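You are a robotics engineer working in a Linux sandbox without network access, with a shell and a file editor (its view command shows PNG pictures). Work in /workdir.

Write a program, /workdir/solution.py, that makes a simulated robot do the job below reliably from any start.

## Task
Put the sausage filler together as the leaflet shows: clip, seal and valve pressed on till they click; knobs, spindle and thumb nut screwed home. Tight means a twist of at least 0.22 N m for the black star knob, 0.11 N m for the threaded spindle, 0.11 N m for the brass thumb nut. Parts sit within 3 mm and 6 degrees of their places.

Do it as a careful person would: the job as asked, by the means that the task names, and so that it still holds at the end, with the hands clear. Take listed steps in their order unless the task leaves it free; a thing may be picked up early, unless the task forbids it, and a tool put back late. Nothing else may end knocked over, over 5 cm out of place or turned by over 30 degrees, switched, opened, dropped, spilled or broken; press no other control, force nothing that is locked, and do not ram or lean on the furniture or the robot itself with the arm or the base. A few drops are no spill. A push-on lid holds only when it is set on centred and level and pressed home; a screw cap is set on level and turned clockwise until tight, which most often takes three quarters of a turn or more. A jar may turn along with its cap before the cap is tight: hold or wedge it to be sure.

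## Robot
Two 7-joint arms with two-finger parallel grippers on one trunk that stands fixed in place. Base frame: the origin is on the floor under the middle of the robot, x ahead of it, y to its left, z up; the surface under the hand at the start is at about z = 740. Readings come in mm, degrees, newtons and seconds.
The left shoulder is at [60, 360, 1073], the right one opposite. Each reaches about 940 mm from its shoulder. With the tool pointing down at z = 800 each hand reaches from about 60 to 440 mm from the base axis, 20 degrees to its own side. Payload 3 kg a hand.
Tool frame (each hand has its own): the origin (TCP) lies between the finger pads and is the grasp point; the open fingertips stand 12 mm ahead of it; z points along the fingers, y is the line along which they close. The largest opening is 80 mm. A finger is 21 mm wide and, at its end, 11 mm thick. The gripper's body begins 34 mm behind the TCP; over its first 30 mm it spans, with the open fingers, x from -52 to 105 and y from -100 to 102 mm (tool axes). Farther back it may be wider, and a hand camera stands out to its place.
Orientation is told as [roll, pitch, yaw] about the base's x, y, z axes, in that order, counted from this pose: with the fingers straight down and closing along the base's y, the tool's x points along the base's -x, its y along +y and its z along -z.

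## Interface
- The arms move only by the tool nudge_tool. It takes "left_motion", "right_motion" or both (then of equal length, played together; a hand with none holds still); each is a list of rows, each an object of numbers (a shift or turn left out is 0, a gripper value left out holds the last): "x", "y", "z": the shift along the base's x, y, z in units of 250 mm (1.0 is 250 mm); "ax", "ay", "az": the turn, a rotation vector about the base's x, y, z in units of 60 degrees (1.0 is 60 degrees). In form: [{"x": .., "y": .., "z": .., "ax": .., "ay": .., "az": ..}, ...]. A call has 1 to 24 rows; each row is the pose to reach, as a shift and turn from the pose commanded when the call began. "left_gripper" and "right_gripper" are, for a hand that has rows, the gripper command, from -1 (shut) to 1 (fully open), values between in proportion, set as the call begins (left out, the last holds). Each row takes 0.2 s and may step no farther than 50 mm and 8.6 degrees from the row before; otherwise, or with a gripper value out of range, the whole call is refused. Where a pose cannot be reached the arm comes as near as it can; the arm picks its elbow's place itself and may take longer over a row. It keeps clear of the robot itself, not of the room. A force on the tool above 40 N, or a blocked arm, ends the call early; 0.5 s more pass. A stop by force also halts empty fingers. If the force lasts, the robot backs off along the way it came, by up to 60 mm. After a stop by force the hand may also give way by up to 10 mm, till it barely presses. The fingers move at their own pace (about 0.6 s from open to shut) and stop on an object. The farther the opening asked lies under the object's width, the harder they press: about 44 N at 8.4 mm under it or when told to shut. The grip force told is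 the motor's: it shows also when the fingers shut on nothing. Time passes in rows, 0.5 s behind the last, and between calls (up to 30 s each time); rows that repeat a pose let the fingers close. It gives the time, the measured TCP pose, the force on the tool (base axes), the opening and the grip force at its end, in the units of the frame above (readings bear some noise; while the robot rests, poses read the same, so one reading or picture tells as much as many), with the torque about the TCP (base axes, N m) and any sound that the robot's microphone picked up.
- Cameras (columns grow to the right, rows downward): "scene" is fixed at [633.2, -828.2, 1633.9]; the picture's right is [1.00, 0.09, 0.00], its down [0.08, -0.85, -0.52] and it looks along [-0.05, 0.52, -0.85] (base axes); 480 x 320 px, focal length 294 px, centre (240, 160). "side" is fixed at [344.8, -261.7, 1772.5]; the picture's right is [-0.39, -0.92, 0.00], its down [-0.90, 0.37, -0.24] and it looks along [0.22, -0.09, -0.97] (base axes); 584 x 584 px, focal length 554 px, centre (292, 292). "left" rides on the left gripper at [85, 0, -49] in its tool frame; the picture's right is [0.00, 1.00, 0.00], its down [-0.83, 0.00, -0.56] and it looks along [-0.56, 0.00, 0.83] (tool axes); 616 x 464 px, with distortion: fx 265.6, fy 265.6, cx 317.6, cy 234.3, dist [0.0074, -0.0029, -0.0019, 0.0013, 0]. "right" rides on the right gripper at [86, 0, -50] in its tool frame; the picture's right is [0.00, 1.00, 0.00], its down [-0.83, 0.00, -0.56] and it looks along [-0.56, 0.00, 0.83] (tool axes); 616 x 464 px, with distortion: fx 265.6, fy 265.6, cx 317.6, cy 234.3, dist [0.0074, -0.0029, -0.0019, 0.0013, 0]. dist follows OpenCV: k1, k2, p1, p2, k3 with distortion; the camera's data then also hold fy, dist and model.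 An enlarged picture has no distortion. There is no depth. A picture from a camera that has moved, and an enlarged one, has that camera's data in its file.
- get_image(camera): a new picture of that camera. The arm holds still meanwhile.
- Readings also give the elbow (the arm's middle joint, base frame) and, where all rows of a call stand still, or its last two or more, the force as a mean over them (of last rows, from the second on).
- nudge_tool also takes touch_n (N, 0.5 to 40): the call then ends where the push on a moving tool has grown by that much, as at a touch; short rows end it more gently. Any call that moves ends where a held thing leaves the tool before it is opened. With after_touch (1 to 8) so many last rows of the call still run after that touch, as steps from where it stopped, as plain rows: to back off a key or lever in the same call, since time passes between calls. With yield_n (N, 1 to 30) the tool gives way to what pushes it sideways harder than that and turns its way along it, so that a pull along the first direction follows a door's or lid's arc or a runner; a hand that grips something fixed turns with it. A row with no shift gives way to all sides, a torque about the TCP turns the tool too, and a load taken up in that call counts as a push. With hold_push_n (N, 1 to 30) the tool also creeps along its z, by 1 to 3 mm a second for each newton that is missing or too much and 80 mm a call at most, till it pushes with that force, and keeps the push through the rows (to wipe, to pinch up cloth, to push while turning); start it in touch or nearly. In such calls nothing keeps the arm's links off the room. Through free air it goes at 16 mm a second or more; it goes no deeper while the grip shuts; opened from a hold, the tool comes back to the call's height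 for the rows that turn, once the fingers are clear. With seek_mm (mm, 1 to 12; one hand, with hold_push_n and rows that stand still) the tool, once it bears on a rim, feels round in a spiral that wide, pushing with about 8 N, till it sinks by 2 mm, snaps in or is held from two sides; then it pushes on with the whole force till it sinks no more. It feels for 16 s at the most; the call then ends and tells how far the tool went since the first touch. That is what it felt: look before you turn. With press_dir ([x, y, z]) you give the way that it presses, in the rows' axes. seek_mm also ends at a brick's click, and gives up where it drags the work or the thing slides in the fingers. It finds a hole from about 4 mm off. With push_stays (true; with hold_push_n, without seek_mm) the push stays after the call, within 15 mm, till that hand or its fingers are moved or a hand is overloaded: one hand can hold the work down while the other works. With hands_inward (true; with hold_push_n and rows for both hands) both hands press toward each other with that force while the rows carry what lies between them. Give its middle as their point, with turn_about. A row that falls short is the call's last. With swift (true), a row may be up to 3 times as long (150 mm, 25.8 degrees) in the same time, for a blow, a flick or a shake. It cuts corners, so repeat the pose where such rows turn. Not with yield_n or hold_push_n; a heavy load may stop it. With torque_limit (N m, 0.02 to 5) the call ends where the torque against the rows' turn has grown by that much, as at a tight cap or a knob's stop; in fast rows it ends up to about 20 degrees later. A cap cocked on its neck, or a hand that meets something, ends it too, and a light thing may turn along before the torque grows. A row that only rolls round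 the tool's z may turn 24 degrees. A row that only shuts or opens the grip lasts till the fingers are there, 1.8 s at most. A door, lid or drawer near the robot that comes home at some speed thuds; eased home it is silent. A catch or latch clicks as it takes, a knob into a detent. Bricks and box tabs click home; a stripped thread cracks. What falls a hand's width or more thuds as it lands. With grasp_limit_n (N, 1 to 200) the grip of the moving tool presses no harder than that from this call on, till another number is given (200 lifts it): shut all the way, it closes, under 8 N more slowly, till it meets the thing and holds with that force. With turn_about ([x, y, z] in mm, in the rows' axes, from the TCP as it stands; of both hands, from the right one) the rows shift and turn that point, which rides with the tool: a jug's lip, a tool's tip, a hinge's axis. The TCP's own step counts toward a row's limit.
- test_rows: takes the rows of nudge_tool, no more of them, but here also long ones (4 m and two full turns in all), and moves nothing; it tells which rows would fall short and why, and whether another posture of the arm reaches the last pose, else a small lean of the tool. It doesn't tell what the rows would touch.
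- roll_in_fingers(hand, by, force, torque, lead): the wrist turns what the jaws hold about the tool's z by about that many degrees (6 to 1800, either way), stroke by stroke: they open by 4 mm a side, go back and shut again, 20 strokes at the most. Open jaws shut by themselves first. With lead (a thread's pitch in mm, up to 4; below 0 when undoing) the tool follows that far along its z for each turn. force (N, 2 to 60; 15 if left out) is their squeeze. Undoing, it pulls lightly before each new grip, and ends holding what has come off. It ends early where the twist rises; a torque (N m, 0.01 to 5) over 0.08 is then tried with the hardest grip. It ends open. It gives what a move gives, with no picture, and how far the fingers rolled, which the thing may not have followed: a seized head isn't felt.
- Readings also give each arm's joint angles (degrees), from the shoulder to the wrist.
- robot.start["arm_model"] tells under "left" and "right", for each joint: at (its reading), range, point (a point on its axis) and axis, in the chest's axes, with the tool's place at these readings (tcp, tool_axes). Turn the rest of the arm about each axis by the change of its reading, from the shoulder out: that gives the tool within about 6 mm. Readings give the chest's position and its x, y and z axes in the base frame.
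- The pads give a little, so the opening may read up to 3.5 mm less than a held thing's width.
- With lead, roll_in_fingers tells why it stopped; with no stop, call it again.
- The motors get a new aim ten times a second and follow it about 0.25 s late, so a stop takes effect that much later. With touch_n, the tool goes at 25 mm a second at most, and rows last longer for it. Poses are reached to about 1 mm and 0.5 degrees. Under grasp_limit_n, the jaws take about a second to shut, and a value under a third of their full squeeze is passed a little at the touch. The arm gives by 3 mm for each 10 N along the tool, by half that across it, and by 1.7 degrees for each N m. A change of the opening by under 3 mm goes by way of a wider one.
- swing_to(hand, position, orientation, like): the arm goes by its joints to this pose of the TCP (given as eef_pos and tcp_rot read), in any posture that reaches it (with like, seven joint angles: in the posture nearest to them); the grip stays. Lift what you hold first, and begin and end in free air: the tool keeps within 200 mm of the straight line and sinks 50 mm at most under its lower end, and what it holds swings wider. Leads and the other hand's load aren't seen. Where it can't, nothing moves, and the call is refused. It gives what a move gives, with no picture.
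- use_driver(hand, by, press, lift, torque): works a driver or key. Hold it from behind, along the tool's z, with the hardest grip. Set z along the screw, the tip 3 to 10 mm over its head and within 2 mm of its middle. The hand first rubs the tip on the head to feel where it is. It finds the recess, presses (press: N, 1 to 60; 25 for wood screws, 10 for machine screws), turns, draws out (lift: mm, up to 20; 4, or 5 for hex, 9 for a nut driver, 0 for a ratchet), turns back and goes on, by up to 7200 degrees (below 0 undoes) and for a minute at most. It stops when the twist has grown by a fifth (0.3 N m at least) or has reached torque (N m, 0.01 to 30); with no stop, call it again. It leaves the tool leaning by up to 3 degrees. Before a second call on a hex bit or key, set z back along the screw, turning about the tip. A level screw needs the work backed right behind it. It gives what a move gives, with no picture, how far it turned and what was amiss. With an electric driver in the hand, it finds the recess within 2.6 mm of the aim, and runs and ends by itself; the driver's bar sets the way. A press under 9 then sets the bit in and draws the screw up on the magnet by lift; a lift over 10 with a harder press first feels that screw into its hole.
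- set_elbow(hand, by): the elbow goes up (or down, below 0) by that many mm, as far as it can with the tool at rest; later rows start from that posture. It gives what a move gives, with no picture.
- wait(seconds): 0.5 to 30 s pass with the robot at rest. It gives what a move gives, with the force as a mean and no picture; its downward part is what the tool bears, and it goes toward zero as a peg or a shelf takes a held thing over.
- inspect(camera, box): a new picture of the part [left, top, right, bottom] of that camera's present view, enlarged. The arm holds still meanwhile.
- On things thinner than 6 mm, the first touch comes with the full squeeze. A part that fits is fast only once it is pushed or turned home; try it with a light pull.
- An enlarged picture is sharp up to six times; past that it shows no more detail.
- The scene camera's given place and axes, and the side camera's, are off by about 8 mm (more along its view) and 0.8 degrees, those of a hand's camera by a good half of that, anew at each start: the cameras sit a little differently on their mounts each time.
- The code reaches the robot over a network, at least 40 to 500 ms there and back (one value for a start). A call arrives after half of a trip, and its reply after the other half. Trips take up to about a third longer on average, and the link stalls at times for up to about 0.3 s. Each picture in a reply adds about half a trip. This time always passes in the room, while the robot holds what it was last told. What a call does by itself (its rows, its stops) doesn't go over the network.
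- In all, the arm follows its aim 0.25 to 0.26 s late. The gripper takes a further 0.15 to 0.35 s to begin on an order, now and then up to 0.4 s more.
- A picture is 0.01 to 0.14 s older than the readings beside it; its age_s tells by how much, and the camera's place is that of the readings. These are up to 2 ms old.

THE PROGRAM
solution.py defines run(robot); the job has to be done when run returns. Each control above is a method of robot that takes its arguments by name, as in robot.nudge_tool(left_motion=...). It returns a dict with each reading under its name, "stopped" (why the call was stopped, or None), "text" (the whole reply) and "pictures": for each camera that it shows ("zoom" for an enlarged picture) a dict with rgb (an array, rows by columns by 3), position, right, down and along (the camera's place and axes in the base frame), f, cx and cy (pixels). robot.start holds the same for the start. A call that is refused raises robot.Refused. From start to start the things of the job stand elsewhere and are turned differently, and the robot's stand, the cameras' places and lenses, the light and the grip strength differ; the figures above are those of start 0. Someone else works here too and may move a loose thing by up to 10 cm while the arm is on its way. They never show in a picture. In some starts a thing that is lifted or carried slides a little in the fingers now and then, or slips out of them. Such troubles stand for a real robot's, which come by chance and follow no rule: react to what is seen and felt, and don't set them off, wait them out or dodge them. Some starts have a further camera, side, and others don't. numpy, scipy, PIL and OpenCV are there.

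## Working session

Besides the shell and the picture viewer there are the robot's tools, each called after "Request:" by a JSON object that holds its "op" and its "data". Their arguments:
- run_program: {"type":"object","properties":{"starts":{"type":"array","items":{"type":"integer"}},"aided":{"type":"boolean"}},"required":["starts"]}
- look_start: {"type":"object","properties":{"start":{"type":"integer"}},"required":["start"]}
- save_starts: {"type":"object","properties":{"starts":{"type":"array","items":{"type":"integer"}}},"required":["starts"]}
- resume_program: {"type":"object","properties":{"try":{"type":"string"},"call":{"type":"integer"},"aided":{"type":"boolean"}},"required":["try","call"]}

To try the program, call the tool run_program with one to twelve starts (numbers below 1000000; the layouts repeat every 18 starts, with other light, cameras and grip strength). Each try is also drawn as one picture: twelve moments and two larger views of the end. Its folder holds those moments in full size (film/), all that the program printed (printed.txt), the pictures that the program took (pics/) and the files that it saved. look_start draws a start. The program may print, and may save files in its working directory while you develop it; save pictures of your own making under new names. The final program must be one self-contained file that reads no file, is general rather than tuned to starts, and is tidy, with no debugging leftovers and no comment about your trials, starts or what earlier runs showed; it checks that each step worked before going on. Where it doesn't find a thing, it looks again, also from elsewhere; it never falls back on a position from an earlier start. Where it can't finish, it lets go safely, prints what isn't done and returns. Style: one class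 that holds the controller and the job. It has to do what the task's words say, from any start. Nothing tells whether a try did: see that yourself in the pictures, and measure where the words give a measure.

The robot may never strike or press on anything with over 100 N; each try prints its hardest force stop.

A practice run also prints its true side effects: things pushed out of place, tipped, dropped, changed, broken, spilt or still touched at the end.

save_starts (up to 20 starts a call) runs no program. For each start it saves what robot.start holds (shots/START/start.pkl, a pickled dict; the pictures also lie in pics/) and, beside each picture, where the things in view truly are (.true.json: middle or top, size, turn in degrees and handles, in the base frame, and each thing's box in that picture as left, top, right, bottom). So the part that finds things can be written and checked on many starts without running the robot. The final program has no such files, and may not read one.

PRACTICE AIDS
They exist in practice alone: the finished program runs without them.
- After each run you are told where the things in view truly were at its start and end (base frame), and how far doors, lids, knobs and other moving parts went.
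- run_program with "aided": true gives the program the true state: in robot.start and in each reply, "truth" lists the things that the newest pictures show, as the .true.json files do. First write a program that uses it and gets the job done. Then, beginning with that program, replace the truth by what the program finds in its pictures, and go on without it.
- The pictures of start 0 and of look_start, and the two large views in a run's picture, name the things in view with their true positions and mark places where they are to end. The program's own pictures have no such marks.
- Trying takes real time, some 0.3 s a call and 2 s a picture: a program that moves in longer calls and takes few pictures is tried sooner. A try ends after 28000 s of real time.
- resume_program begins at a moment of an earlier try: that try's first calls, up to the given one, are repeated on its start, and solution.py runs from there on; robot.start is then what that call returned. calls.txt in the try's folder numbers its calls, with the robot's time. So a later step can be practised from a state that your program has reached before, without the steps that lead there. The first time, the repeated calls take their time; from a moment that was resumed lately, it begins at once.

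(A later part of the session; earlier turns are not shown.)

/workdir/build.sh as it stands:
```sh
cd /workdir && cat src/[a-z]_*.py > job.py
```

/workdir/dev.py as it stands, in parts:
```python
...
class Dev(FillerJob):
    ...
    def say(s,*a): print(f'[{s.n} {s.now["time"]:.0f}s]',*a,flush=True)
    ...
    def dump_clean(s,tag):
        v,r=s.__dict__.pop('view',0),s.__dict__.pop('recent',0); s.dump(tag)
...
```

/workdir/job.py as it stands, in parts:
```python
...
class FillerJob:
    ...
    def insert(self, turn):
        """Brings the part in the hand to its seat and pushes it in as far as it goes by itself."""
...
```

```bash
cd /workdir; cat src/f_planning.py; sed -n 1,260p src/g_job.py
```

```text
# ------------------------------------------------------------------------------------ reach and room
# The hand is a set of rounded boxes in the tool's frame, mirrored in y and endless toward the wrist.
# Each is given as: x from, x to, y from, y to, z of its front, rounding.

HAND = np.array([(-32, 32, -102, 102, -33, 0), (0, 0, 52, 52, -80, 57), (-53, 0, -17, 17, -44, 0),
                 (72, 108, -17, 17, -48, 0), (25, 75, -17, 17, -67, 0)], float)
FINGERS = np.array([(-10.5, 10.5, 0, 12, 12, 0), (-11, 11, 0, 17, -5, 0), (-12, 12, 0, 29, -17, 0)], float)


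def tool_pose(place, yaw, lean=0):
    return shift(*place) @ spin(yaw) @ pitch(lean) @ DOWN


def raised(T, height):
    return shift(z=height) @ T


def lean_of(tool):
    return tilt_of(tool @ DOWN)


def wrist_of(arm, tool):
    """Where the tool's axis meets the arm, and where the forearm begins."""
    axis = tool[:3, 2]
    flange = tool[:3, 3] - 207 * axis
    out = flange - arm.shoulder
    out -= axis * (out @ axis)
    return flange, flange - 88 * out / norm(out)


def azimuth(arm, tool):
    return bearing(wrist_of(arm, tool)[0] - arm.shoulder)


def twist(arm, tool):
    """How far the last joint is wound from the middle of its range."""
    return wrap(yaw_of(tool @ DOWN) - azimuth(arm, tool) - 45 * arm.side)


def strain(arm, tool):
    """Nothing for a pose that the arm takes with ease, and infinite for one beyond it."""
    stretch = norm(wrist_of(arm, tool)[1] - arm.shoulder)
    spare = min((714 - stretch) / 25, (stretch - 205) / 40, (154 - abs(twist(arm, tool))) / 30)
    return np.inf if spare < 0 else 4 * max(0, 1 - spare)


def within_reach(arm, tool):
    """The pose, drawn toward the shoulder or pushed from it as far as the arm needs."""
    for _ in range(3):
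        out = wrist_of(arm, tool)[1] - arm.shoulder
        tool = shift(*out[:2] / norm(out[:2]) * (np.clip(norm(out), 235, 708) - norm(out))) @ tool
    return tool


def route(start, end, step, turn=None):
    """Poses along a straight line; turn is the change of heading, by default the shorter way round."""
    headings = [yaw_of(T @ DOWN) for T in (start, end)]
    leans = [turn_of(spin(-heading) @ T @ DOWN) for heading, T in zip(headings, (start, end))]
    turn = wrap(headings[1] - headings[0]) if turn is None else turn
    count = int(max(gap(start, end) / step, (abs(turn) + norm(leans[1] - leans[0])) / 8)) + 1
    return [shift(*start[:3, 3] + share * (end - start)[:3, 3]) @ spin(headings[0] + share * turn)
            @ pose(turn=leans[0] + share * (leans[1] - leans[0])) @ DOWN for share in np.arange(1, count + 1) / count]


def crossing(arm, start, end, step):
    """A route that keeps within reach and does not wind the last joint past its ends."""
    turn = twist(arm, end) - twist(arm, start) + wrap(azimuth(arm, end) - azimuth(arm, start))
    return [within_reach(arm, T) for T in route(start, end, step, turn)]


def hand_boxes(opening, load=None):
    """The boxes of the fingers, of a load given by its points in the tool's frame, and of the body."""
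    boxes = [FINGERS + np.array([0, 0, 1, 1, 0, 0]) * opening / 2]
    if load is not None:
        side = abs(load[:, 1]).max()
        boxes.append([(load[:, 0].min(), load[:, 0].max(), -side, side, load[:, 2].max(), 0)])
    return np.vstack([*boxes, HAND])


def distances(tool, boxes, points):
    """From each point to each box; below zero inside."""
    x, y, z = apply(inv(tool), points).T[..., None]
    x0, x1, y0, y1, front, rounding = boxes.T
    excess = np.array([np.maximum(x0 - x, x - x1), np.maximum(y0 - abs(y), abs(y) - y1), z - front])
    return np.sqrt((excess.clip(0) ** 2).sum(0)) + excess.max(0).clip(max=0) - rounding


def clearance(arm, tool, boxes, points):
    """The least distances of the points from the fingers or their load, and from the rest of the arm."""
    flange, wrist = wrist_of(arm, tool)
    forearm = (arm.shoulder - wrist) / norm(arm.shoulder - wrist) + 0.45 * UP
    links = np.array([flange + 40 * tool[:3, 2], wrist, wrist + 80 * forearm, wrist + 160 * forearm])
    high = points[points[:, 2] > links[:, 2].min() - 130]
    near = points[(abs(points - tool[:3, 3] + 40 * tool[:3, 2]) < (190, 190, 230)).all(1)]
    least = distances(tool, boxes, near).min(0, initial=60)
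    body = min(least[-len(HAND):].min(), norm(high[:, None] - links, axis=2).min(initial=130) - 70)
    return least[:-len(HAND)].min(), body


def headroom(tool, table):
    """How far the fingertips and the hand's body stay above the table."""
    x0, x1, _, y1, front, rounding = hand_boxes(40).T
    up = tool[2, :3]
    lowest = tool[2, 3] + np.minimum(x0 * up[0], x1 * up[0]) - y1 * abs(up[1]) + front * up[2] - rounding - table
    return lowest[0], lowest[-len(HAND):].min()


def burden(arm, tools, boxes, points, table, margins):
    """How awkward it is to take each of the poses in turn; infinite if the margins can't be kept."""
    cost = max(strain(arm, tool) for tool in tools)
    if np.isinf(cost) or (np.array(headroom(tools[0], table)) < (0.3, 8)).any():
        return np.inf
    spare = np.min([clearance(arm, tool, boxes, points) for tool in tools], axis=0) - margins
    return cost + (np.array([12, 24]) / (spare + 3)).sum() if spare.min() >= 0 else np.inf


def plate_distance(base, points):
    """How far the points are from the base's plate, seen from above."""
    flat = apply(inv(base), points)[:, :2]
    return norm((abs(flat - (0, 5.5)) - (100, 56.5)).clip(0), axis=1)


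def pivoting(base, side, angle, step):
    """The base's poses as the post on that side swings round the feet of the other end."""
    feet = base @ shift(-85 * side, 5.5)
    return [feet @ spin(a) @ inv(feet) @ base for a in np.sign(angle) * span(0, abs(angle), step)]


# ------------------------------------------------------------------------------------------------ job

class FillerJob:
    """The controller and the job.  A step that goes wrong raises RuntimeError and is tried anew."""

    def __init__(self, robot):
        self.robot, self.now = robot, dict(robot.start)
        chest = shift(*self.now["chest position"])
        chest[:3, :3] = np.transpose(self.now["chest axes"])
        self.arms = {}
        for hand, side in (("left", -1), ("right", 1)):
            picture = self.now["pictures"][hand]
            self.arm = self.arms[hand] = Record(
                hand=hand, side=side, shoulder=apply(chest, self.now["arm_model"][hand]["point"][0]),
                f=picture["f"], centre=np.array([picture["cx"], picture["cy"]]),
                size=np.array(np.shape(picture["rgb"])[1::-1]), correction=np.eye(4))
            self.arm.mount = inv(self.tool) @ camera_pose(picture)
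        self.table = 740.0                      # as the task tells, until it has been felt
        self.top = None                         # the map's cells that are on the table
        self.strangers = np.zeros((0, 3))       # points on things that are not the job's
        self.at = {}                            # where the job's things are, apart from the one in the hand
        self.holder = {}                        # what each part sits in or on, if not the table
        self.held = None                        # the part in the hand, and the tool's pose in its frame
        self.reserved = []                      # ground that parts which are set aside must keep off
        self.done = []
        self.clicked = False

    # ------------------------------------------------------------------------------------------ moving

    @property
    def tool(self):
        T = shift(*self.now[self.arm.hand + "_eef_pos"])
        T[:3, :3] = Rotation.from_euler("xyz", self.now[self.arm.hand + "_tcp_rot"], degrees=True).as_matrix()
        return T @ DOWN

    @property
    def width(self):
        return self.now[self.arm.hand + "_width"]

    def call(self, control, **arguments):
        try:
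            reply = getattr(self.robot, control)(**arguments)
        except self.robot.Refused as refusal:
            raise RuntimeError(f"{control} was refused: {refusal}") from None
        self.now.update(reply)
        self.clicked |= "snap" in reply["text"] or "heard: click" in reply["text"]
        return reply

    def rows(self, poses):
        back, rows, last = inv(self.tool), [], np.zeros(3)
        for T in poses:
            turn = turn_of(T @ back)
            last = turn * (1 - 360 / norm(turn)) if norm(turn - last) > 200 else turn
            numbers = np.r_[(T - self.tool)[:3, 3] / 250, last / 60]
            rows.append(dict(zip(("x", "y", "z", "ax", "ay", "az"), map(float, numbers))))
        return {self.arm.hand + "_motion": rows}

    def follow(self, poses, opening=None, **options):
        """Plays the poses in one call, and tells whether a touch or a twist ended it."""
        if opening is not None:
            options[self.arm.hand + "_gripper"] = float(np.clip(opening / 40 - 1, -1, 1))
        stopped = self.call("nudge_tool", **self.rows(poses), **options)["stopped"] or ""
        if self.held and ("left the tool" in stopped or self.width < 0.5 * PARTS[self.held.name].width):
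            name, self.at[self.held.name], self.held = self.held.name, self.load, None
            raise RuntimeError(f"the {name} slipped out of the fingers")
        if "limit" in stopped or "blocked" in stopped:
            raise RuntimeError("the hand met something")
        return bool(stopped)

    def move(self, target, step=20, far=False, **options):
        for _ in range(4):
            path = crossing(self.arm, self.tool, target, step) if far else route(self.tool, target, step)
            stopped = self.follow(path[:24], **options)
            if stopped or len(path) <= 24:
                break
        return stopped

    def settle(self, target):
        """Creeps up on a pose until the readings agree with it."""
        for _ in range(6):
            miss, turn = (target - self.tool)[:3, 3], turn_of(target @ inv(self.tool))
            if norm(miss * (1, 1, 0.6)) < 0.7 and norm(turn) < 0.5:
                break
            self.move(shift(*-miss * (0.3 if norm(miss) < 5 else 0)) @ target, step=8)
        if gap(self.tool, target) > 3 or norm(turn_of(target @ inv(self.tool))) > 2:
            raise RuntimeError("the arm falls short")

    def set_jaws(self, opening, **options):
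        self.follow([self.tool] * 3, opening, **options)
        for _ in range(3):
            before = self.width
            if abs(before - opening) < 2 or self.now[self.arm.hand + "_finger_force"] > 8:
                break
            self.follow([self.tool] * 2)

    def rise(self, height):
        self.move(raised(self.tool, height), step=12)

    def travel(self, target, opening=None, glance=False):
        """Goes up, across and down, high enough for the hand and its load to pass over everything."""
        start, boxes, points = self.tool, self.boxes(), self.points()
        height = max(start[2, 3], target[2, 3], self.table + (0 if self.held else 195))
        for height in np.arange(height, height + 300, 15):
            ends = [within_reach(self.arm, raised(T, height - T[2, 3])) for T in (start, target)]
            if all(min(clearance(self.arm, T, boxes, points)) > 22 for T in crossing(self.arm, *ends, 25)):
                break
        if gap(start, ends[0]) > 4:
            self.move(ends[0])
        self.move(ends[1], step=28 if self.held else 36, far=True, opening=opening)
        if glance:
            self.glance()
        if gap(self.tool, target) > 4:
            self.move(target, step=14)

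    def reaches(self, stops):
        """Asks the robot whether the arm can take these poses one after the other."""
        poses, last = [], self.tool
        for T in stops:
            poses += crossing(self.arm, last, T, 300)[12::13] + [T]
            last = T
        text = self.call("test_rows", **self.rows(poses))["text"]
        return "fall short" not in text

    def park(self):
        place = self.arm.shoulder + (190, -340 * self.arm.side, 60)
        self.travel(tool_pose(place, bearing(place - self.arm.shoulder) + 30 * self.arm.side), 80)

    # ------------------------------------------------------------------------------------ what is where

    @property
    def load(self):
        return self.tool @ inv(self.held.grip)

    def family(self, name):
        """A thing and all that it carries."""
        return [name] + [n for child, holder in self.holder.items() if holder == name for n in self.family(child)]

    def bodies(self, names):
        return [(PARTS[name].shape, self.at[name]) for name in names]

    def occluders(self, skip):
        """All bodies but the skipped ones, the one in the hand included."""
        held = [(PARTS[self.held.name].shape, self.load)] if self.held else []
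        return self.bodies(name for name in self.at if name not in skip) + held

    def cloud(self, name):
        return apply(self.at[name], PARTS[name].shape.cloud)

    def points(self, skip=()):
        return np.vstack([self.strangers] + [self.cloud(name) for name in self.at if name not in skip])

    def boxes(self):
        if not self.held:
            return hand_boxes(80)
        return hand_boxes(self.width, apply(inv(self.held.grip), PARTS[self.held.name].shape.cloud))

    def loose(self):
        return [name for name in STEPS if name in self.at and name not in self.holder]

    def displace(self, name, motion):
        for member in self.family(name):
            self.at[member] = motion @ self.at[member]

    def whole(self, name):
        """The shape of a thing with all that it carries."""
        if len(self.family(name)) == 1:
            return PARTS[name].shape
        return solid(*[(apply(inv(self.at[name]) @ T, shape.vertices), shape.faces)
                       for shape, T in self.bodies(self.family(name))])

    # ----------------------------------------------------------------------------------------- looking

    def look(self, point=None, size=0):
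        """A view of the hand's camera: all of it, or size mm round a point."""
        arm, corner, extent = self.arm, np.zeros(2), self.arm.size
        if point is not None:
            seen = apply(inv(self.tool @ arm.mount @ arm.correction), point)
            extent = arm.size * np.clip(size * arm.f / max(seen[2], 20) / arm.size[1], 0.17, 1)
            corner = np.clip(to_pixels(arm, seen) - extent / 2, 0, arm.size - extent)
        reply = self.call("inspect", camera=arm.hand, box=[int(v) for v in (*corner, *corner + extent)])
        return make_view(reply["pictures"]["zoom"], self.tool, self.width, arm.correction)

    def viewpoint(self, point, distance, elevation, winding, lean=0):
        """A free pose whose camera looks at the point from about that far and that steeply."""
        yaw = bearing(point - self.arm.shoulder) + 45 * self.arm.side + winding
        tool = tool_pose((0, 0, 0), yaw, lean)
        camera = point + apply(spin(yaw) @ pitch(elevation), (-distance, 0, 0))
        tool = shift(*camera - (tool @ self.arm.mount)[:3, 3]) @ tool
        boxes, points = self.boxes(), self.points()
        for _ in range(30):
            tool = within_reach(self.arm, tool)
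            if min(*clearance(self.arm, tool, boxes, points), *headroom(tool, self.table)) > 28:
                break
            tool = raised(tool, 12)
        return tool

    def overview(self, places, height=450, winding=-120):
        """Wide views from above the given places."""
        views = []
        for x, y in places:
            self.travel(self.viewpoint(np.array([x, y, self.table]), height, 90, winding, 24), 80)
            views.append(self.look())
        return views

    def identify(self, name, views, allowed):
        """The places where the views may show a thing that is on the table, likeliest first."""
        spec = PARTS[name]
        patches = [(colour, shape, spec.rest) for colour, shape in spec.colours]
        if self.holder.get("valve") == name == "block":
            patches.append(("blue", SHAPES["valve"], IN_BLOCK["valve"]))
        shape, found = self.whole(name), []
        swing = 180 if tilt_of(spec.rest) > 10 else spec.repeat / 2
        seen = sightings(views, patches, self.table, allowed, 5 if "knob" in name else 3)
        for score, T in seen:
            if score > max(0.7, seen[0][0] - 0.22):
                near = [n for n in self.at if n not in self.family(name) and gap(self.at[n], T) < 250]
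                located = locate(views, shape, T @ spec.rest, 16, swing, self.bodies(near))
                if located.quality > 0.4:
                    found.append((score + located.quality, located.pose))
        return [T for _, T in sorted(found, key=lambda pair: -pair[0])]

    def find(self, name, views):
        """Looks for a thing in wide views, on ground that no other known thing takes."""
        taken = ground_of(self.bodies(n for n in self.at if n not in self.family(name)))
        found = self.identify(name, views, self.top & (cv2.dilate(taken, disc(4)) == 0))
        if "knob" in name:
            found = sorted(found, key=lambda T: gap(T, self.at.get(name, self.at["block"])))
            found = (T for T in map(self.true_knob, found) if T is not None)
        for T in found:
            if name in self.at:
                self.displace(name, T @ inv(self.at[name]))
            self.at[name] = T
            return True
        return False

    def true_knob(self, guess):
        """The pose of a knob from close by, unless it is the smaller knob of another kit."""
        self.travel(self.viewpoint(guess[:3, 3], 190, 65, -45), 80)
        view = self.look(guess[:3, 3] + 15 * UP, 75)
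        ours, theirs = (locate([view], shape, guess, 8, 30) for shape in (SHAPES["knob"], LOOK_ALIKE))
        return ours.pose if ours.quality > max(0.45, theirs.quality) else None

    def search_table(self, name, near=None):
        """Looks for a thing round where it was, then all over the table from two sides."""
        tours = [([(x, y) for y in (-700, -480, -260, -40, 180)], 420, winding)
                 for x, winding in ((480, -100), (700, -60))]
        if near is not None:
            tours.insert(0, ([near[:2] + offset for offset in ((-50, -90), (-50, 90), (40, 0))], 330, -100))
        for tour in tours:
            if self.find(name, self.overview(*tour)):
                return
        raise RuntimeError(f"the {name} is not to be seen")

    def calibrate(self):
        """Finds how the camera sits on the hand, and where the base is, from views all round the base."""
        middle, views = apply(self.at["base"], (0, 0, 60)), []
        for winding, lean, elevation in ((-125, 0, 62), (-45, 0, 62), (45, 25, 75), (130, 25, 85), (130, -10, 55)):
            self.travel(self.viewpoint(middle, 270, elevation, winding * self.arm.side, lean), 80)
```

```bash
cd /workdir; sed -n 260,510p src/g_job.py
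```

```text
            self.travel(self.viewpoint(middle, 270, elevation, winding * self.arm.side, lean), 80)
            views.append(self.look(middle, 230))
        filler = self.family("base")
        for reaches in ((16, 12, 8, 6, 4), (4, 3, 2, 1.5, 1.5)):
            found = fit(views, self.bodies(filler), self.at["base"], (8, 8, 0.3, 0, 0, 3), reaches,
                        self.occluders(filler), (3, 3, 7, 0.6, 0.6, 0.6))
            self.displace("base", found.motion)
            self.arm.correction = self.arm.correction @ found.camera
            for view in views:
                view.pose = view.pose @ found.camera
        if found.quality < 0.5:
            raise RuntimeError("the views of the base do not agree")

    def feel_table(self):
        """Takes the table's height with a light touch of the fingertips where it is bare."""
        place = self.free_spots(35, self.at["base"][:3, 3] - (200, 200, 0))[0]
        tool = tool_pose(place, bearing(place - self.arm.shoulder))
        self.travel(raised(tool, 60), 40)
        self.move(raised(tool, 24), step=5, touch_n=6)
        touched = self.move(raised(tool, 2), step=1, touch_n=3)
        height = self.tool[2, 3] - 12
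        self.rise(40)
        if touched and abs(height - self.table) < 12:
            for name in self.at:
                self.at[name] = raised(self.at[name], height - self.table)
            self.table = height

    def survey(self):
        """Finds the table, the job's things and whatever else stands there."""
        views = self.overview([(590, y) for y in (-640, -440, -240, -40, 160)])
        self.top = table_top(views, self.table)
        if not self.find("base", views):
            self.search_table("base")
        self.strangers = strangers(views, self.bodies(["base"]), self.table, self.top)
        self.feel_table()
        before = self.arm.correction
        self.calibrate()
        for view in views:
            view.pose = view.pose @ inv(before) @ self.arm.correction
        self.top = table_top(views, self.table)
        self.at["block"] = np.eye(4)
        for name, seat in IN_BLOCK.items():
            self.at[name], self.holder[name] = seat, "block"
        for name in ("block", "barrel", "piston", "seal", "bridge", "nozzle", "crank", "clip", "nut", "knob 1", "knob 2"):
            if not self.find(name, views):
                self.search_table(name)
        self.strangers = strangers(views, self.bodies(self.at), self.table, self.top)

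    def glance(self):
        """Checks that the things in sight are still where they were, and finds those that are not."""
        view, moved = self.look(), []
        for name in [n for n in self.at if n not in self.holder]:
            family = self.family(name)
            if in_sight([view], self.cloud(name).mean(0)) and gap(self.at[name], view.pose) < 450:
                found = fit([view], self.bodies(family), self.at[name], (2, 2, 0, 0, 0, 1), (4, 3, 2),
                            self.occluders(family))
                if found.count > 20 and found.quality < 0.33:
                    moved.append((name, self.at[name]))
        for name, before in moved:
            self.search_table(name, before[:3, 3])
        if moved:
            raise RuntimeError("not in sight where it was: " + ", ".join(name for name, _ in moved))

    def measure(self, name):
        """Takes the pose of a standing part from close by."""
        spec, points = PARTS[name], self.cloud(name)
        view = self.look(points.mean(0), 1.1 * norm(np.ptp(points, axis=0)) + 20)
        swing = 12 if spec.repeat or tilt_of(self.at[name]) > 10 else 0
        found = locate([view], spec.shape, self.at[name], 8, swing, self.occluders([name]))
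        if found.quality < 0.42:
            self.search_table(self.holder.get(name, name), self.at[name][:3, 3])
            raise RuntimeError(f"the {name} was not where it had been")
        self.displace(name, found.pose @ inv(self.at[name]))

    def study(self, name):
        """Measures a part from the side on which the mark that tells its turn is best seen."""
        middle, mark = self.cloud(name).mean(0), apply(self.at[name], PARTS[name].mark)
        views = [self.viewpoint(middle, 210, 62, winding) for winding in range(-130, 131, 26)]
        self.travel(min(views, key=lambda T: norm(((T @ self.arm.mount)[:3, 3] - mark) * (1, 1, 0.5))), 80)
        self.measure(name)

    def check_filler(self, views):
        """How the filler seems shifted in these views.  What is too much for an error of sight is kept."""
        filler = self.family("base")
        found = fit(views, self.bodies(filler), self.at["base"], (2, 2, 0, 0, 0, 0.7), (5, 3, 2, 1.2, 1),
                    self.occluders(filler))
        if found.quality < 0.4:
            raise RuntimeError("the filler does not look as it should")
        if gap(found.motion @ self.at["base"], self.at["base"]) > 2.5:
            self.displace("base", found.motion)
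            return np.eye(4)
        return found.motion

    def check_load(self, view, slack):
        """Measures how the part sits in the fingers."""
        found = fit([view], [(PARTS[self.held.name].shape, self.load)], self.tool, slack, (6, 4, 3, 2, 1.2, 1),
                    self.bodies(self.at))
        if found.quality > 0.4:
            self.held.grip = inv(found.motion @ self.load) @ self.tool

    def look_at_load(self):
        points = apply(self.load, PARTS[self.held.name].shape.cloud)
        return self.look((points.min(0) + points.max(0)) / 2, norm(np.ptp(points, axis=0)) + 25)

    # ---------------------------------------------------------------------------------------- planning

    def pick_cost(self, name, T, grip, points):
        """How awkward it is to take a part that lies at T by this grip, or to leave it there."""
        spec, tool = PARTS[name], T @ grip
        cost = burden(self.arm, (tool, raised(tool, 45)), hand_boxes(spec.opening), points, self.table, (3, 4))
        if np.isinf(cost) or distances(grip, HAND, spec.shape.cloud).min() < 3:
            return np.inf
        return cost + lean_of(tool) / 12

    def seat_costs(self, name, grip, points, known):
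        """For each turn at which a part may be seated by this grip, how awkward that is."""
        spec, costs = PARTS[name], {}
        seat = self.at[spec.parent] @ spec.seat
        turns = range(0, 360, 90 if name == "crank" else spec.repeat or 15)
        if name == "nozzle":
            turns = [bearing(inv(seat)[:3, :3] @ UP) - bearing(-grip[:3, 2])]
        for turn in turns:
            tools = [seat @ spin(turn) @ shift(z=depth) @ grip for depth in (spec.stop, spec.entry + 6)]
            key = np.round(tools[0], 1).tobytes()
            if key not in known:
                known[key] = np.inf if spec.upright and lean_of(tools[0]) > 4 else burden(
                    self.arm, tools, hand_boxes(spec.release), points, self.table, (-1, 3))
                known[key] += lean_of(tools[0]) / 6 - twist(self.arm, tools[0]) / 150 if spec.thread else 0
            costs[turn] = known[key]
            if name == "crank":
                costs[turn] += abs(wrap(yaw_of(inv(self.at["base"]) @ seat) + turn)) // 45 * 6
            if name == "barrel":
                costs[turn] += grip[1, 3] / 20
        return costs

    def seatings(self, name):
        """The grips by which a part can be seated, each with its cost and the part's best turn."""
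        points, known, found = self.points([name]), {}, []
        for grip in PARTS[name].grips:
            turn, cost = min(self.seat_costs(name, grip, points, known).items(), key=lambda pair: pair[1])
            if np.isfinite(cost):
                found.append((cost, grip, turn))
        return found

    def free_spots(self, radius, near, skip=()):
        """Places on the table with room for a thing of that radius, handiest first."""
        free = self.top.astype(np.uint8)
        free[cells_of(np.vstack([self.points(skip), *self.reserved]))] = 0
        room = cv2.distanceTransform(cv2.morphologyEx(free, cv2.MORPH_OPEN, disc(8)), cv2.DIST_L2, 5) * CELL
        spots = lattice(XS[::10], YS[::10], [self.table])
        spare, away = room[cells_of(spots)] - radius, norm((spots - self.arm.shoulder)[:, :2], axis=1)
        costs = 70 / spare.clip(1) + norm(spots - near, axis=1) / 200 + (abs(away - 540) / 200) ** 4
        return [spots[k] for k in np.argsort(costs) if spare[k] > 18 and 330 < away[k] < 760]

    def plan_aside(self, name, seatings=None):
        """A grip and a free place for a loose part; with seatings, a place from which one of them works."""
        spec, start, points = PARTS[name], self.at[name], self.points([name])
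        picks = sorted(((self.pick_cost(name, start, grip, points), grip) for grip in spec.grips),
                       key=lambda pair: pair[0])
        picks = [(cost, grip) for cost, grip in picks if np.isfinite(cost)][:8]
        middle = (self.cloud(name).min(0) + self.cloud(name).max(0)) * (0.5, 0.5, 0) + self.table * UP
        radius = norm((self.cloud(name) - middle)[:, :2], axis=1).max()
        wanted = [grip for _, grip, _ in sorted(seatings or [], key=lambda entry: entry[0])[:12]]
        options = []
        for rank, spot in enumerate(self.free_spots(radius, middle, [name])[:60:3]):
            for angle in range(-180, 180, 30):
                T = shift(*spot - middle) @ about(middle, angle) @ start
                again = min((self.pick_cost(name, T, grip, points) for grip in wanted), default=0)
                options += [(cost + again + self.pick_cost(name, T, grip, points) + rank / 4 + abs(angle) / 180, grip, T)
                            for cost, grip in picks if np.isfinite(again)]
            if rank >= 2 and any(np.isfinite(cost) for cost, _, _ in options):
                break
        for cost, grip, T in sorted(options, key=lambda entry: entry[0])[:8]:
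            if np.isfinite(cost) and self.reaches([start @ grip, raised(start @ grip, 60), T @ grip]):
                return grip, T
        return None

    def nozzle_room(self, base):
        """What is in the way of the nozzle and the clip with the base at that pose, and the ground they need."""
        outlet = base @ PARTS["barrel"].seat
        nozzle = outlet @ PARTS["nozzle"].seat
        tools = [base @ tool_pose((0, -FLANGE - reach, 45), 90) for reach in (35, 66)]
        tools.append(base @ tool_pose((0, -FLANGE, 70), 90, -25))
        if np.isinf(max(strain(self.arm, tool) for tool in tools)):
            return ["out of reach"], None
        tube = apply(nozzle, lattice([0], [0], span(0, 115, 10)))
        ground = apply(base, lattice(span(-45, 45, 15), span(-195, -60, 15), [0]))
        clouds = {name: self.cloud(name) for name in self.at if name not in self.family("base") + ["barrel", "nozzle"]}
        blockers = [name for name, points in {**clouds, "strangers": self.strangers}.items() if len(points) and (
            min(min(clearance(self.arm, tool, hand_boxes(40), points)) for tool in tools) < 10
            or norm((points[:, None] - tube) * (1, 1, 0.8), axis=2).min() < 27)]
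        return blockers, ground

    def post_grip(self, path, side, points):
        """A grip on a post that can be kept while the base goes along the path."""
        options = [(sum(burden(self.arm, [B @ grip], hand_boxes(34), points, self.table, (4, 6))
                        for B in (path[0], path[len(path) // 2], path[-1])) + lean_of(grip) / 3, grip)
                   for grip in grips(shift(side * POST, 0, 129), (0, 45, 90, 135), (0, -12, -22))
                   if abs(twist(self.arm, path[-1] @ grip) - twist(self.arm, path[0] @ grip)) < 170]
        cost, grip = min(options, key=lambda pair: pair[0])
        return grip if np.isfinite(cost) else None

    def plan_base(self):
        """The cheapest way to walk the base to where the filler can be built.

        Gives the pivots, the parts that are in the way, and the ground that must stay free.
        """
        loose, filler = self.loose(), self.family("base")
        clouds = {name: self.cloud(name) for name in self.at if name not in filler}
        clouds["strangers"] = self.strangers
        fixed = self.points(loose + filler)
        plate = lattice(span(-110, 110, 20), span(-60, 72, 20), [0])
        queue, visited = [(0, 0, self.at["base"], [], set(), None)], set()
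        for count in range(1, 6000):
            if not queue:
                break
            cost, _, base, pivots, blockers, ground = heapq.heappop(queue)
            if ground is not None:
                if all(self.post_grip(path, side, fixed) is not None for side, path in pivots):
                    swept = [apply(B, plate) for _, path in pivots for B in path]
                    return pivots, blockers, [ground, *swept]
                continue
            work = max(strain(self.arm, base @ tool_pose(point, bearing(base[:3, 3] - self.arm.shoulder) - yaw_of(base)))
                       for point in ((POST, 0, 225), (-POST, 0, 225), (0, 0, 310)))
            in_way, ground = self.nozzle_room(base) if np.isfinite(work) else (["out of reach"], None)
            if set(in_way) <= set(loose):
                extra = len(set(in_way) - blockers) + work / 3
                heapq.heappush(queue, (cost + extra, -count, base, pivots, blockers | set(in_way), ground))
            for k, (side, angle) in enumerate(lattice(SIDES, (-90, -70, -50, -32, -16, 16, 32, 50, 70, 90))):
                path = pivoting(base, side, angle, 10)
                key = tuple(np.round([*path[-1][:2, 3] / 14, yaw_of(path[-1]) / 9]))
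                posts = [apply(B, (side * POST, 0, 0)) for B in (path[0], path[-1])]
                if key in visited or len(pivots) > 4 or norm((posts - self.arm.shoulder)[:, :2], axis=1).max() > 860:
                    continue
                hit = {name for name, points in clouds.items() if len(near := points[
                    norm(points[:, :2] - base[:2, 3], axis=1) < 300]) and min(
                    plate_distance(B, near).min() for B in path[1:]) < min(14, plate_distance(base, near).min() - 2)}
                if hit <= set(loose) and self.top[cells_of(apply(path[-1], plate * 1.15))].all():
                    visited.add(key)
                    extra = 1 + abs(angle) / 250 + len(hit - blockers)
                    heapq.heappush(queue, (cost + extra, 20 * count + k, path[-1], pivots + [(side, path)],
                                           blockers | hit, None))
        raise RuntimeError("there is no place to build the filler")
```

```bash
cd /workdir; cat src/h_handling.py; cat data.py; cat mk.py
```

```text
    # ---------------------------------------------------------------------------------------- handling

    def take_hold(self, grasp, name):
        """Comes down on a grasp from above it and shuts the fingers."""
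        self.settle(raised(grasp, 22))
        if self.move(grasp, step=4, touch_n=6):
            self.rise(40)
            raise RuntimeError(f"the fingers met something on their way to the {name}")
        self.settle(grasp)
        self.set_jaws(0, grasp_limit_n=200)
        if abs(self.width - PARTS[name].width) > 3:
            self.set_jaws(PARTS[name].opening)
            self.rise(50)
            raise RuntimeError(f"the grip on the {name} is not as wide as it should be")

    def pick(self, name, grip):
        spec, before = PARTS[name], self.at[name]
        self.travel(raised(before @ grip, 55), spec.opening, glance=True)
        self.measure(name)
        if np.isinf(self.pick_cost(name, self.at[name], grip, self.points([name]))) and gap(before, self.at[name]) > 4:
            raise RuntimeError(f"the {name} needs another grip")
        self.take_hold(self.at[name] @ grip, name)
        miss = apply(inv(self.at[name] @ grip), self.tool[:3, 3])
        self.held = Record(name=name, grip=grip @ shift(*miss * (1, 0, 1)))
        del self.at[name]
        if self.holder.pop(name, None):
            self.move(raised(self.tool, 42), step=4)
        else:
            self.move(raised(self.tool, 32), step=8)
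        self.check_load(self.look_at_load(), (1.5, 0.4, 0.5, 0.5, 1.5, 1))

    def let_go(self, height=55):
        name, self.at[self.held.name], self.held = self.held.name, self.load, None
        self.set_jaws(PARTS[name].release)
        self.rise(height)

    def set_down(self, T):
        """Lowers the part in the hand on to the table at that pose, and leaves it."""
        name = self.held.name
        self.travel(raised(T @ self.held.grip, 25))
        self.check_load(self.look_at_load(), (1.5, 0.3, 3, 0.4, 4, 0.7))
        self.move(raised(T @ self.held.grip, 10), step=4, touch_n=8)
        self.move(raised(T @ self.held.grip, -10), step=2, touch_n=5)
        self.let_go()
        self.at[name] = T
        self.measure(name)

    def set_aside(self, name, seatings=None):
        """Moves a loose part to a free place, after its neighbours if they leave no room for the hand."""
        plan = self.plan_aside(name, seatings)
        if plan is None:
            for other in sorted(self.loose(), key=lambda n: gap(self.at[n], self.at[name]))[1:4]:
                plan = self.plan_aside(other) if gap(self.at[other], self.at[name]) < 130 else None
                if plan:
                    name = other
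                    break
            else:
                raise RuntimeError(f"there is no way to take the {name}")
        self.pick(name, plan[0])
        self.set_down(plan[1])

    def pivot_base(self, side, path):
        """Lifts one end of the base a little by its post and swings it round the feet of the other end."""
        grip = self.post_grip(path, side, self.points(self.family("base")))
        if grip is None:
            raise RuntimeError("there is no room to take the base by its post")
        self.travel(raised(path[0] @ grip, 60), PARTS["base"].opening, glance=True)
        drift = self.check_filler([self.look(apply(path[0], (0, 0, 70)), 260)])
        angle = wrap(yaw_of(path[-1]) - yaw_of(path[0]))
        path = pivoting(drift @ self.at["base"], side, angle, 5.5)
        self.take_hold(path[0] @ grip, "base")
        grip = inv(path[0]) @ self.tool
        try:
            self.follow([raised(B @ grip, 8) for B in path[:1] + path + path[-1:]] + [raised(path[-1] @ grip, 2)])
        finally:
            self.displace("base", self.tool @ inv(grip) @ inv(self.at["base"]))
            self.displace("base", shift(*self.at["base"][:2, 3], self.table) @ spin(yaw_of(self.at["base"]))
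                          @ inv(self.at["base"]))
            self.set_jaws(PARTS["base"].opening)
            self.rise(65)
        self.measure("base")

    def make_room(self):
        """Walks the base, and sets parts aside, until the nozzle and the clip can be put on."""
        for _ in range(16):
            pivots, blockers, self.reserved = self.plan_base()
            if blockers:
                self.set_aside(min(blockers, key=lambda name: gap(self.at[name], self.tool)))
            elif pivots:
                self.pivot_base(*pivots[0])
            else:
                return
        raise RuntimeError("the base does not get to a place with enough room")

    # ---------------------------------------------------------------------------------------- fitting

    def fetch(self, name):
        """Takes a part by a grip with which it can be seated, and gives the turn at which to seat it."""
        for _ in range(4):
            if PARTS[name].mark is not None:
                self.study(name)
            seatings, points, start = self.seatings(name), self.points([name]), self.at[name]
            if not seatings:
                raise RuntimeError(f"there is no room to seat the {name}")
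            options = [(cost + self.pick_cost(name, start, grip, points), grip, turn) for cost, grip, turn in seatings]
            for cost, grip, turn in sorted(options, key=lambda entry: entry[0])[:6]:
                stops = [start @ grip, raised(start @ grip, 55), self.seat_tool(name, turn, PARTS[name].entry, grip)]
                if np.isfinite(cost) and self.reaches(stops):
                    self.pick(name, grip)
                    return turn
            if name in self.holder:
                raise RuntimeError(f"there is no way to take the {name} from its block")
            self.set_aside(name, seatings)
        raise RuntimeError(f"the {name} does not come to lie so that it can be taken")

    def seat_tool(self, name, turn, depth, grip):
        return self.at[PARTS[name].parent] @ PARTS[name].seat @ spin(turn) @ shift(z=depth) @ grip

    def insert(self, turn):
        """Brings the part in the hand to its seat and pushes it in as far as it goes by itself."""
        name = self.held.name
        spec, drift = PARTS[name], np.eye(4)
        way = -(self.at[spec.parent] @ spec.seat)[:3, 2]

        def tool_at(depth):
            return drift @ self.seat_tool(name, turn, depth, self.held.grip)

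        def short():
            return (tool_at(spec.stop) - self.tool)[:3, 3] @ way

        self.travel(raised(tool_at(spec.entry + 7), 25))
        for attempt in range(3):
            self.settle(tool_at(spec.entry + 7))
            views = [self.look_at_load(), self.look(apply(self.at[spec.parent] @ spec.seat, (0, 0, 0)), 220)]
            drift = self.check_filler(views)
            self.check_load(views[0], (1, 0.3, 2, 0.4, 2, 0.7))
            self.settle(tool_at(spec.entry + 7))
            self.clicked = False
            self.move(tool_at(spec.stop - 6), step=2, touch_n=8 if name in ("barrel", "nozzle") else 5)
            if name == "seal" and short() < 7:
                return
            if short() > 1.6 and not self.clicked:
                self.follow([self.tool] * 4, hold_push_n=10, seek_mm=4 + attempt, press_dir=way.tolist())
            if spec.clicks and not self.clicked and short() < 8:
                self.move(shift(*14 * way) @ self.tool, step=1, touch_n=20)
            if self.clicked or short() < (1.8 if spec.thread or spec.clicks else 3):
                return
            self.move(shift(*-way * (spec.entry + 7 - spec.stop - short())) @ self.tool, step=4)
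        raise RuntimeError(f"the {name} does not go in")

    def press_seal(self):
        """Presses the seal, which has dropped into the barrel, down with both fingertips until it clicks."""
        level = self.at["piston"] @ shift(z=15 + 12)
        tools = [level @ grip for grip in grips(np.eye(4), ALL_ROUND, (0,))]
        points = self.points(["barrel", "piston", "seal"])
        tool = min(tools, key=lambda T: burden(self.arm, [T], hand_boxes(43), points, self.table, (0, 3))
                   + norm(turn_of(T @ inv(self.tool))) / 60)
        self.move(raised(tool, 55), far=True, opening=43)
        self.settle(raised(tool, 22))
        for force in (6, 20):
            if not self.clicked:
                self.move(raised(tool, -9), step=1.5, touch_n=force)
        short = self.tool[2, 3] - tool[2, 3]
        self.rise(70)
        if not self.clicked and short > 1.2:
            raise RuntimeError("the seal does not click")

    def stroke(self, spec, angle, **options):
        """Rolls the upright tool clockwise, after the fingers have had time to move."""
        start, count = self.tool, int(abs(angle) / 23.5) + 1
        sink = spec.thread.lead / 360 if angle > 0 else 0
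        poses = [raised(about(start[:3, 3], -a) @ start, -sink * a) for a in np.arange(1, count + 1) * angle / count]
        return self.follow([start] * (4 if angle > 0 else 2) + poses, **options)

    def screw(self, name):
        """Runs a threaded part that stands in its seat down, stroke by stroke, and tightens it."""
        spec = PARTS[name]
        axis = apply(self.at[spec.parent] @ spec.seat, (0, 0, 0))
        height = spec.grips[0][2, 3]
        if lean_of(self.tool) > 3:
            self.start_thread(name)
        self.held, self.at[name], self.holder[name] = None, self.at[spec.parent] @ spec.seat, spec.parent
        centre = self.tool[:3, 3]
        for _ in range(16):
            room = 100 - self.now[self.arm.hand + "_joint angles"][6]
            stopped = room > 20 and self.stroke(spec, room, opening=0, grasp_limit_n=12, torque_limit=spec.thread.limit)
            if stopped and self.tool[2, 3] - height - axis[2] < 3:
                break
            self.stroke(spec, -60 * ((200 + self.now[self.arm.hand + "_joint angles"][6]) // 60), opening=spec.release)
            upright = tool_pose((*centre[:2], max(self.tool[2, 3], axis[2] + height - 1)), yaw_of(self.tool @ DOWN))
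            if gap(upright, self.tool) > 1.2 or lean_of(self.tool) > 0.8:
                self.move(upright)
        self.follow([self.tool], grasp_limit_n=200)
        for _ in range(4):
            reply = self.call("roll_in_fingers", hand=self.arm.hand, by=240, torque=spec.thread.torque)
            if "rose to the torque" in reply["text"]:
                self.set_jaws(spec.release)
                self.rise(60)
                return
        self.set_jaws(spec.release)
        self.rise(60)
        raise RuntimeError(f"the {name} does not get tight")

    def start_thread(self, name):
        """Turns a part that is held aslant into its thread as far as the arm can, then takes it from above."""
        spec, start, centre = PARTS[name], self.tool, self.load[:3, 3]
        boxes, points, path = hand_boxes(spec.release), self.points(), []
        for angle in range(7, 169, 7):
            tool = raised(about(centre, -angle) @ start, -spec.thread.lead * angle / 360)
            if np.isinf(burden(self.arm, [tool], boxes, points, self.table, (2, 5))):
                break
            path.append(tool)
        if path:
            self.follow(path, torque_limit=0.3)
        upright = tool_pose(apply(self.load, spec.grips[0][:3, 3]), yaw_of(self.tool @ DOWN))
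        self.held = None
        self.set_jaws(spec.opening)
        self.settle(upright)

    def review(self, name):
        """Measures how the newest part sits in the filler, and checks that against the leaflet."""
        spec = PARTS[name]
        points = self.cloud(name)
        views = [self.look(points.mean(0), norm(np.ptp(points, axis=0)) + 25), self.look(points.mean(0), 240)]
        drift = self.check_filler(views)
        seat = self.at[spec.parent] @ spec.seat
        start = drift @ self.at[name]
        if name == "spindle" or "knob" in name:
            start = locate(views[:1], spec.shape, start, 1, spec.repeat / 2, self.occluders([name])).pose
        slack = (0.7, 0.7, 2.5, 0.3, 6 if name == "crank" else 0.5, 2.5 if spec.repeat else 0)
        found = fit(views[:1], [(spec.shape, start)], start, slack, (6, 4, 3, 2, 1.2, 1), self.occluders([name]))
        seen = inv(drift) @ found.motion @ start
        if found.quality < 0.35 or gap(seen, seat) > 3:
            raise RuntimeError(f"the {name} does not sit in its place")
        offset = apply(inv(seat), seen[:3, 3]) * (1, 1, 0)
        self.at[name] = seat @ shift(*offset) @ spin(yaw_of(inv(seat) @ seen))

    def mount(self, name):
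        """One step of the leaflet."""
        spec = PARTS[name]
        if name in ("barrel", "nozzle", "clip"):
            self.make_room()
        turn = self.fetch(name)
        self.insert(turn)
        if spec.thread:
            self.screw(name)
        else:
            self.clicked &= name != "seal"
            self.let_go(20 if name == "seal" else 55)
            self.at[name], self.holder[name] = self.at[spec.parent] @ spec.seat @ spin(turn), spec.parent
        if name == "seal":
            self.press_seal()
        self.review(name)
        if spec.mark is not None:
            self.study(name)

    def run(self):
        self.arm = self.arms["left"]
        self.park()
        self.arm = self.arms["right"]
        self.survey()
        for name in STEPS:
            self.mount(name)
            self.done.append(name)
        self.park()


def run(robot):
    FillerJob(robot).run()
import pickle,glob,numpy as np,cv2
from job import *
from PIL import Image
np.set_printoptions(precision=2,suppress=True,linewidth=170)
STARTS=[216,218,221,222,224,228,230,232]
def load(s,pat):
    out=[]
    for f in sorted(glob.glob(f'/workdir/runs/025_start{s}/{pat}.pkl')):
        p=pickle.load(open(f,'rb'))
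        if 'tool' not in p: q=pickle.load(open(f.replace('calz','cal'),'rb')); p['tool'],p['width']=q['tool'],q['width']
        out.append(p)
    return out
def views(s,pat,corr=np.eye(4)): return [make_view(p,p['tool'],p['width'],corr) for p in load(s,pat)]
KEY={'green filler base':'base','filled steel barrel':'barrel','white nozzle':'nozzle','red nozzle clip':'clip','white piston':'piston','orange seal ring':'seal','blue air valve':'valve','green bridge bar':'bridge','black star knob':'knob','threaded spindle':'spindle','crank':'crank','brass thumb nut':'nut','spindle block':'block'}
OFF=dict(base=(0,-5.5,-79),barrel=(0,13,-50),nozzle=(0,0,-28.5),clip=(0,0,-24),piston=(0,0,-20),seal=(0,0,-4.5),valve=(0,0,-15),bridge=(0,0,-7),knob=(0,0,-13),spindle=(0,0,-58.75),crank=(-32,0,-22.5),nut=(0,0,-11),block=(0,0,-17))
def true_poses(things):
    out={}
    for t in things:
        if t['name'] not in KEY: continue
        k=KEY[t['name']]; T=shift(*t['centre'])@spin(t['yaw'])@pitch(-t['tilt'] if k=='nozzle' else 0)@shift(*OFF[k])
        if k!='nozzle' and abs(T[2,3]-740)<1.1: T[2,3]=740
        if k=='knob': k='knob 1' if 'knob 1' not in out or gap(out['knob 1'],T)<8 else 'knob 2'
        out[k]=T
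    return out
def truth(s): return true_poses([t for p in load(s,'[wc][ia][dl]*') for t in p.get('truth') or []])
def draw(v,bodies,others=(),img=None,zoom=1):
    img=cv2.resize(v.rgb,None,fx=zoom,fy=zoom,interpolation=cv2.INTER_CUBIC) if img is None else img
    if not bodies: return img
    P,n,c=outline(v,bodies,others,4/zoom)
    for (a,b),cc in zip(project(v,P)*zoom,c): cv2.circle(img,(int((a-.5)*16),int((b-.5)*16)),12,(255,0,255) if cc else (0,255,255),-1,cv2.LINE_AA,4)
    return img
def sheet(ims,cols,scale=1,out='/workdir/m.png'):
    ims=[cv2.resize(np.dstack([i]*3) if i.ndim==2 else i,None,fx=scale,fy=scale,interpolation=cv2.INTER_AREA) for i in ims]
    h=max(i.shape[0] for i in ims); w=max(i.shape[1] for i in ims); W=np.zeros((h*-(-len(ims)//cols),w*cols,3),np.uint8)
    for k,i in enumerate(ims): W[k//cols*h:k//cols*h+i.shape[0],k%cols*w:k%cols*w+i.shape[1]]=i
    Image.fromarray(W).save(out)
def body(n,T): return SHAPES[n.split()[0]],T
def err(T,U): D=inv(U)@T; return np.r_[T[:3,3]-U[:3,3],turn_of(D)]
from data import *
import dev
C=pickle.load(open('corr.pkl','rb')); ims=[]
for s in STARTS:
    j=dev.Dev(None,'runs/026_start4/state_38_survey.pkl'); V=views(s,'wide?',C[s]); j.table=740; j.top=table_top(V,740); j.at={}; j.holder={}
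    j.true_knob=lambda T:T if T[1,3]<100 else None
    j.find('base',V); j.at['block']=np.eye(4)
    for n,seat in IN_BLOCK.items(): j.at[n],j.holder[n]=seat,'block'
    for n in ("block", "barrel", "piston", "seal", "bridge", "nozzle", "crank", "clip", "nut", "knob 1", "knob 2"):
        if not j.find(n,V): print('missing',n)
    j.strangers=strangers(V,j.bodies(j.at),740,j.top); del j.true_knob
    th=[t for p in load(s,'wide?') for t in p['truth']]
    pickle.dump({k:v for k,v in j.__dict__.items() if k!='robot'},open(f'lay{s%18}.pkl','wb'))
    im=np.dstack([j.top*90]*3).astype(np.uint8)
    for p in j.strangers: cv2.circle(im,tuple(int(c) for c in cells_of(p)[::-1]),1,(255,int(p[2]-760),0),-1)
    for n in j.at: im[cells_of(j.cloud(n))]=(0,255,255)
    ims.append(im[::-1,::-1])
sheet(ims,3,.7)
```

```bash
cd /workdir; sh build.sh; cat > solution.py <<'E'
import sys; sys.path.insert(0,'/workdir')
from dev import *
def run(robot):
    j=Dev(robot)
    try: j.run()
    except Exception: traceback.print_exc(file=sys.stdout); j.dump_clean('fail')
    j.say('real',time.time()-j.t0)
E
```

```text
(no output)
```

Request:
{"op": "run_program", "data": {"starts": [4], "aided": true}}

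```text
start 4: the program ran to its end; ended at 1163 s after 588 calls; force stops 0; side effects: none; picture: runs/027_start4/film.png
truly, at the start (base frame, mm): green filler base middle [655.0, -135.0, 819.0], turned -92.0 degrees; filled steel barrel middle [626.0, 86.0, 790.0], turned -161.0 degrees; white nozzle middle [480.0, -177.0, 754.0], turned 98.0 degrees; white piston middle [357.0, 84.0, 760.0], turned -1.0 degrees; green bridge bar middle [378.0, -417.0, 747.0], turned -114.0 degrees; crank middle [598.0, -562.0, 762.0], turned -27.0 degrees; red nozzle clip middle [719.0, -333.0, 764.0], turned 108.0 degrees; orange seal ring middle [460.0, 133.0, 744.0], turned 25.0 degrees; blue air valve middle [522.0, -314.0, 781.0], turned -108.0 degrees; black star knob middle [426.0, -73.0, 753.0], turned -1.0 degrees; black star knob middle [518.0, -53.0, 753.0], turned -99.0 degrees; threaded spindle middle [572.0, -330.0, 803.0], turned -108.0 degrees; brass thumb nut middle [405.0, -256.0, 751.0], turned -111.0 degrees; spindle block middle [551.0, -324.0, 757.0], turned -108.0 degrees; black crown knob middle [498.0, 315.0, 753.0], turned -90.0 degrees; three-armed crown middle [403.0, 285.0, 749.0], turned -90.0 degrees
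truly, at the end (base frame, mm): green filler base middle [655.0, -135.0, 819.0], turned -93.0 degrees; filled steel barrel middle [638.0, -135.0, 810.0], turned -92.0 degrees; white nozzle middle [556.0, -132.0, 781.0], turned -31.0 degrees; white piston middle [650.0, -135.0, 850.0], turned -148.0 degrees; green bridge bar middle [649.0, -134.0, 881.0], turned -93.0 degrees; crank middle [648.0, -166.0, 988.0], turned -93.0 degrees; red nozzle clip middle [585.0, -133.0, 792.0], turned 89.0 degrees; orange seal ring middle [650.0, -135.0, 841.0], turned -3.0 degrees; blue air valve middle [631.0, -147.0, 852.0], turned 166.0 degrees; black star knob middle [653.0, -60.0, 901.0], turned 175.0 degrees; black star knob middle [646.0, -210.0, 901.0], turned 119.0 degrees; threaded spindle middle [649.0, -134.0, 929.0], turned -3.0 degrees; brass thumb nut middle [649.0, -134.0, 989.0], turned -16.0 degrees; carrot round middle [395.0, 725.0, 761.0], turned -53.0 degrees; squash round middle [395.0, 650.0, 761.0], turned -90.0 degrees; steel skewer middle [378.0, 495.0, 823.0], turned -90.0 degrees
 649.1 -133.1  869.7] q0.93 err [ 0.1  0.9 -0.5] yaw -3.4 tilt 0.0/0
[491 973s] ===== crank real 964s
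[492 973s] pick crank twist 128 lean 0
[496 981s]   #65 measure crank [ 572.2 -549.3  740.5] q0.79 err [ 2.5 -2.1  1. ] yaw -0.6 tilt 0.0/0
[508 994s]   #66 load crank [ 571.9 -549.8  772.9] q0.94 err [ 1.4 -0.4  0.2] yaw -0.2 tilt 0.3/0
[508 994s]       grip change [-1.1  0.4 -0.5] [-0.2 -0.1  0.3]
[514 1004s]   #67 filler base [ 649.7 -134.4  739.7] q0.75 err [ 0.2  0.4 -0.3] yaw 1.1 tilt 0.0/0
[514 1004s]   #68 load crank [ 649.  -132.6  994.2] q0.80 err [-0.1 -1.1  1.1] yaw 0.2 tilt 0.8/0
[514 1004s]       grip change [-0.3 -0.2 -0.3] [-0.3 -0.5 -0.2]
[519 1012s]     nudge_tool [ 649.2 -135.   991.6] w 22.7 {'touch_n': 5} stopped in row 13 TOUCH
[520 1015s]     nudge_tool [ 648.8 -137.4  980.5] w 22.7 {'hold_push_n': 10, 'seek_mm': 4} the right tool went since the first touch: [-0.5, -1.7, -10.2] | stopped in row 4 (right hand): it sank and bears again, or is held from two sides
[524 1018s]   #69 filler base [ 649.3 -134.5  739.7] q0.56 err [-0.2  0.3 -0.3] yaw 1.4 tilt 0.0/0
[524 1018s]   #70 review crank [ 648.4 -133.1  965. ] q0.66 err [-1.8  3.   2.5] yaw -1.9 tilt 0.0/8
[524 1018s] ===== nut real 1008s
[525 1018s] pick nut twist -62 lean 0
[530 1027s]   #71 measure nut [ 404.6 -254.5  740.5] q0.91 err [-0.4  1.5  0.5] yaw 0.0 tilt 0.0/0
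[542 1040s]   #72 load nut [ 406.5 -255.3  770.7] q0.98 err [ 2.4 -1.4 -1.3] yaw 0.0 tilt 0.6/1
[542 1040s]       grip change [2.  0.6 0.8] [ 0.4 -0.6  0.1]
[552 1054s]   #73 filler base [ 650.4 -134.5  739.7] q0.56 err [ 0.9  0.2 -0.3] yaw 0.5 tilt 0.0/0
[552 1054s]   #74 load nut [ 651.1 -136.3  996.1] q0.98 err [ 0.  -0.1  2.1] yaw 0.0 tilt 1.1/1
[552 1054s]       grip change [-2.6 -0.2  0.8] [-0.  1. -0.]
[559 1061s]     nudge_tool [ 649.1 -134.1 1006.1] w 23.8 {'touch_n': 5} stopped in row 6 TOUCH
[580 1139s]     nudge_tool [ 649.4 -134.5  999.1] w 23.9 {'grasp_limit_n': 12, 'torque_limit': 0.08, 'right_gripper': -1.0} stopped in row 9 (right hand): the torque grew by the amount asked
[582 1152s]     roll_in_fingers [ 649.5 -134.9  999.1] w 37.7 {'hand': 'right', 'by': 240, 'torque': 0.18} fingers rolled: 2.0 | strokes: 2 | stopped: the twist at the wrist rose to the torque asked for
[586 1155s]   #75 filler base [ 650.4 -134.5  739.7] q0.66 err [ 0.9  0.3 -0.3] yaw 1.1 tilt 0.0/0
[586 1155s]   #76 review nut [ 649.3 -133.4  978.4] q0.93 err [0.3 0.6 0.4] yaw 0.0 tilt 0.0/0
[588 1162s] real 1173.7196474075317
```

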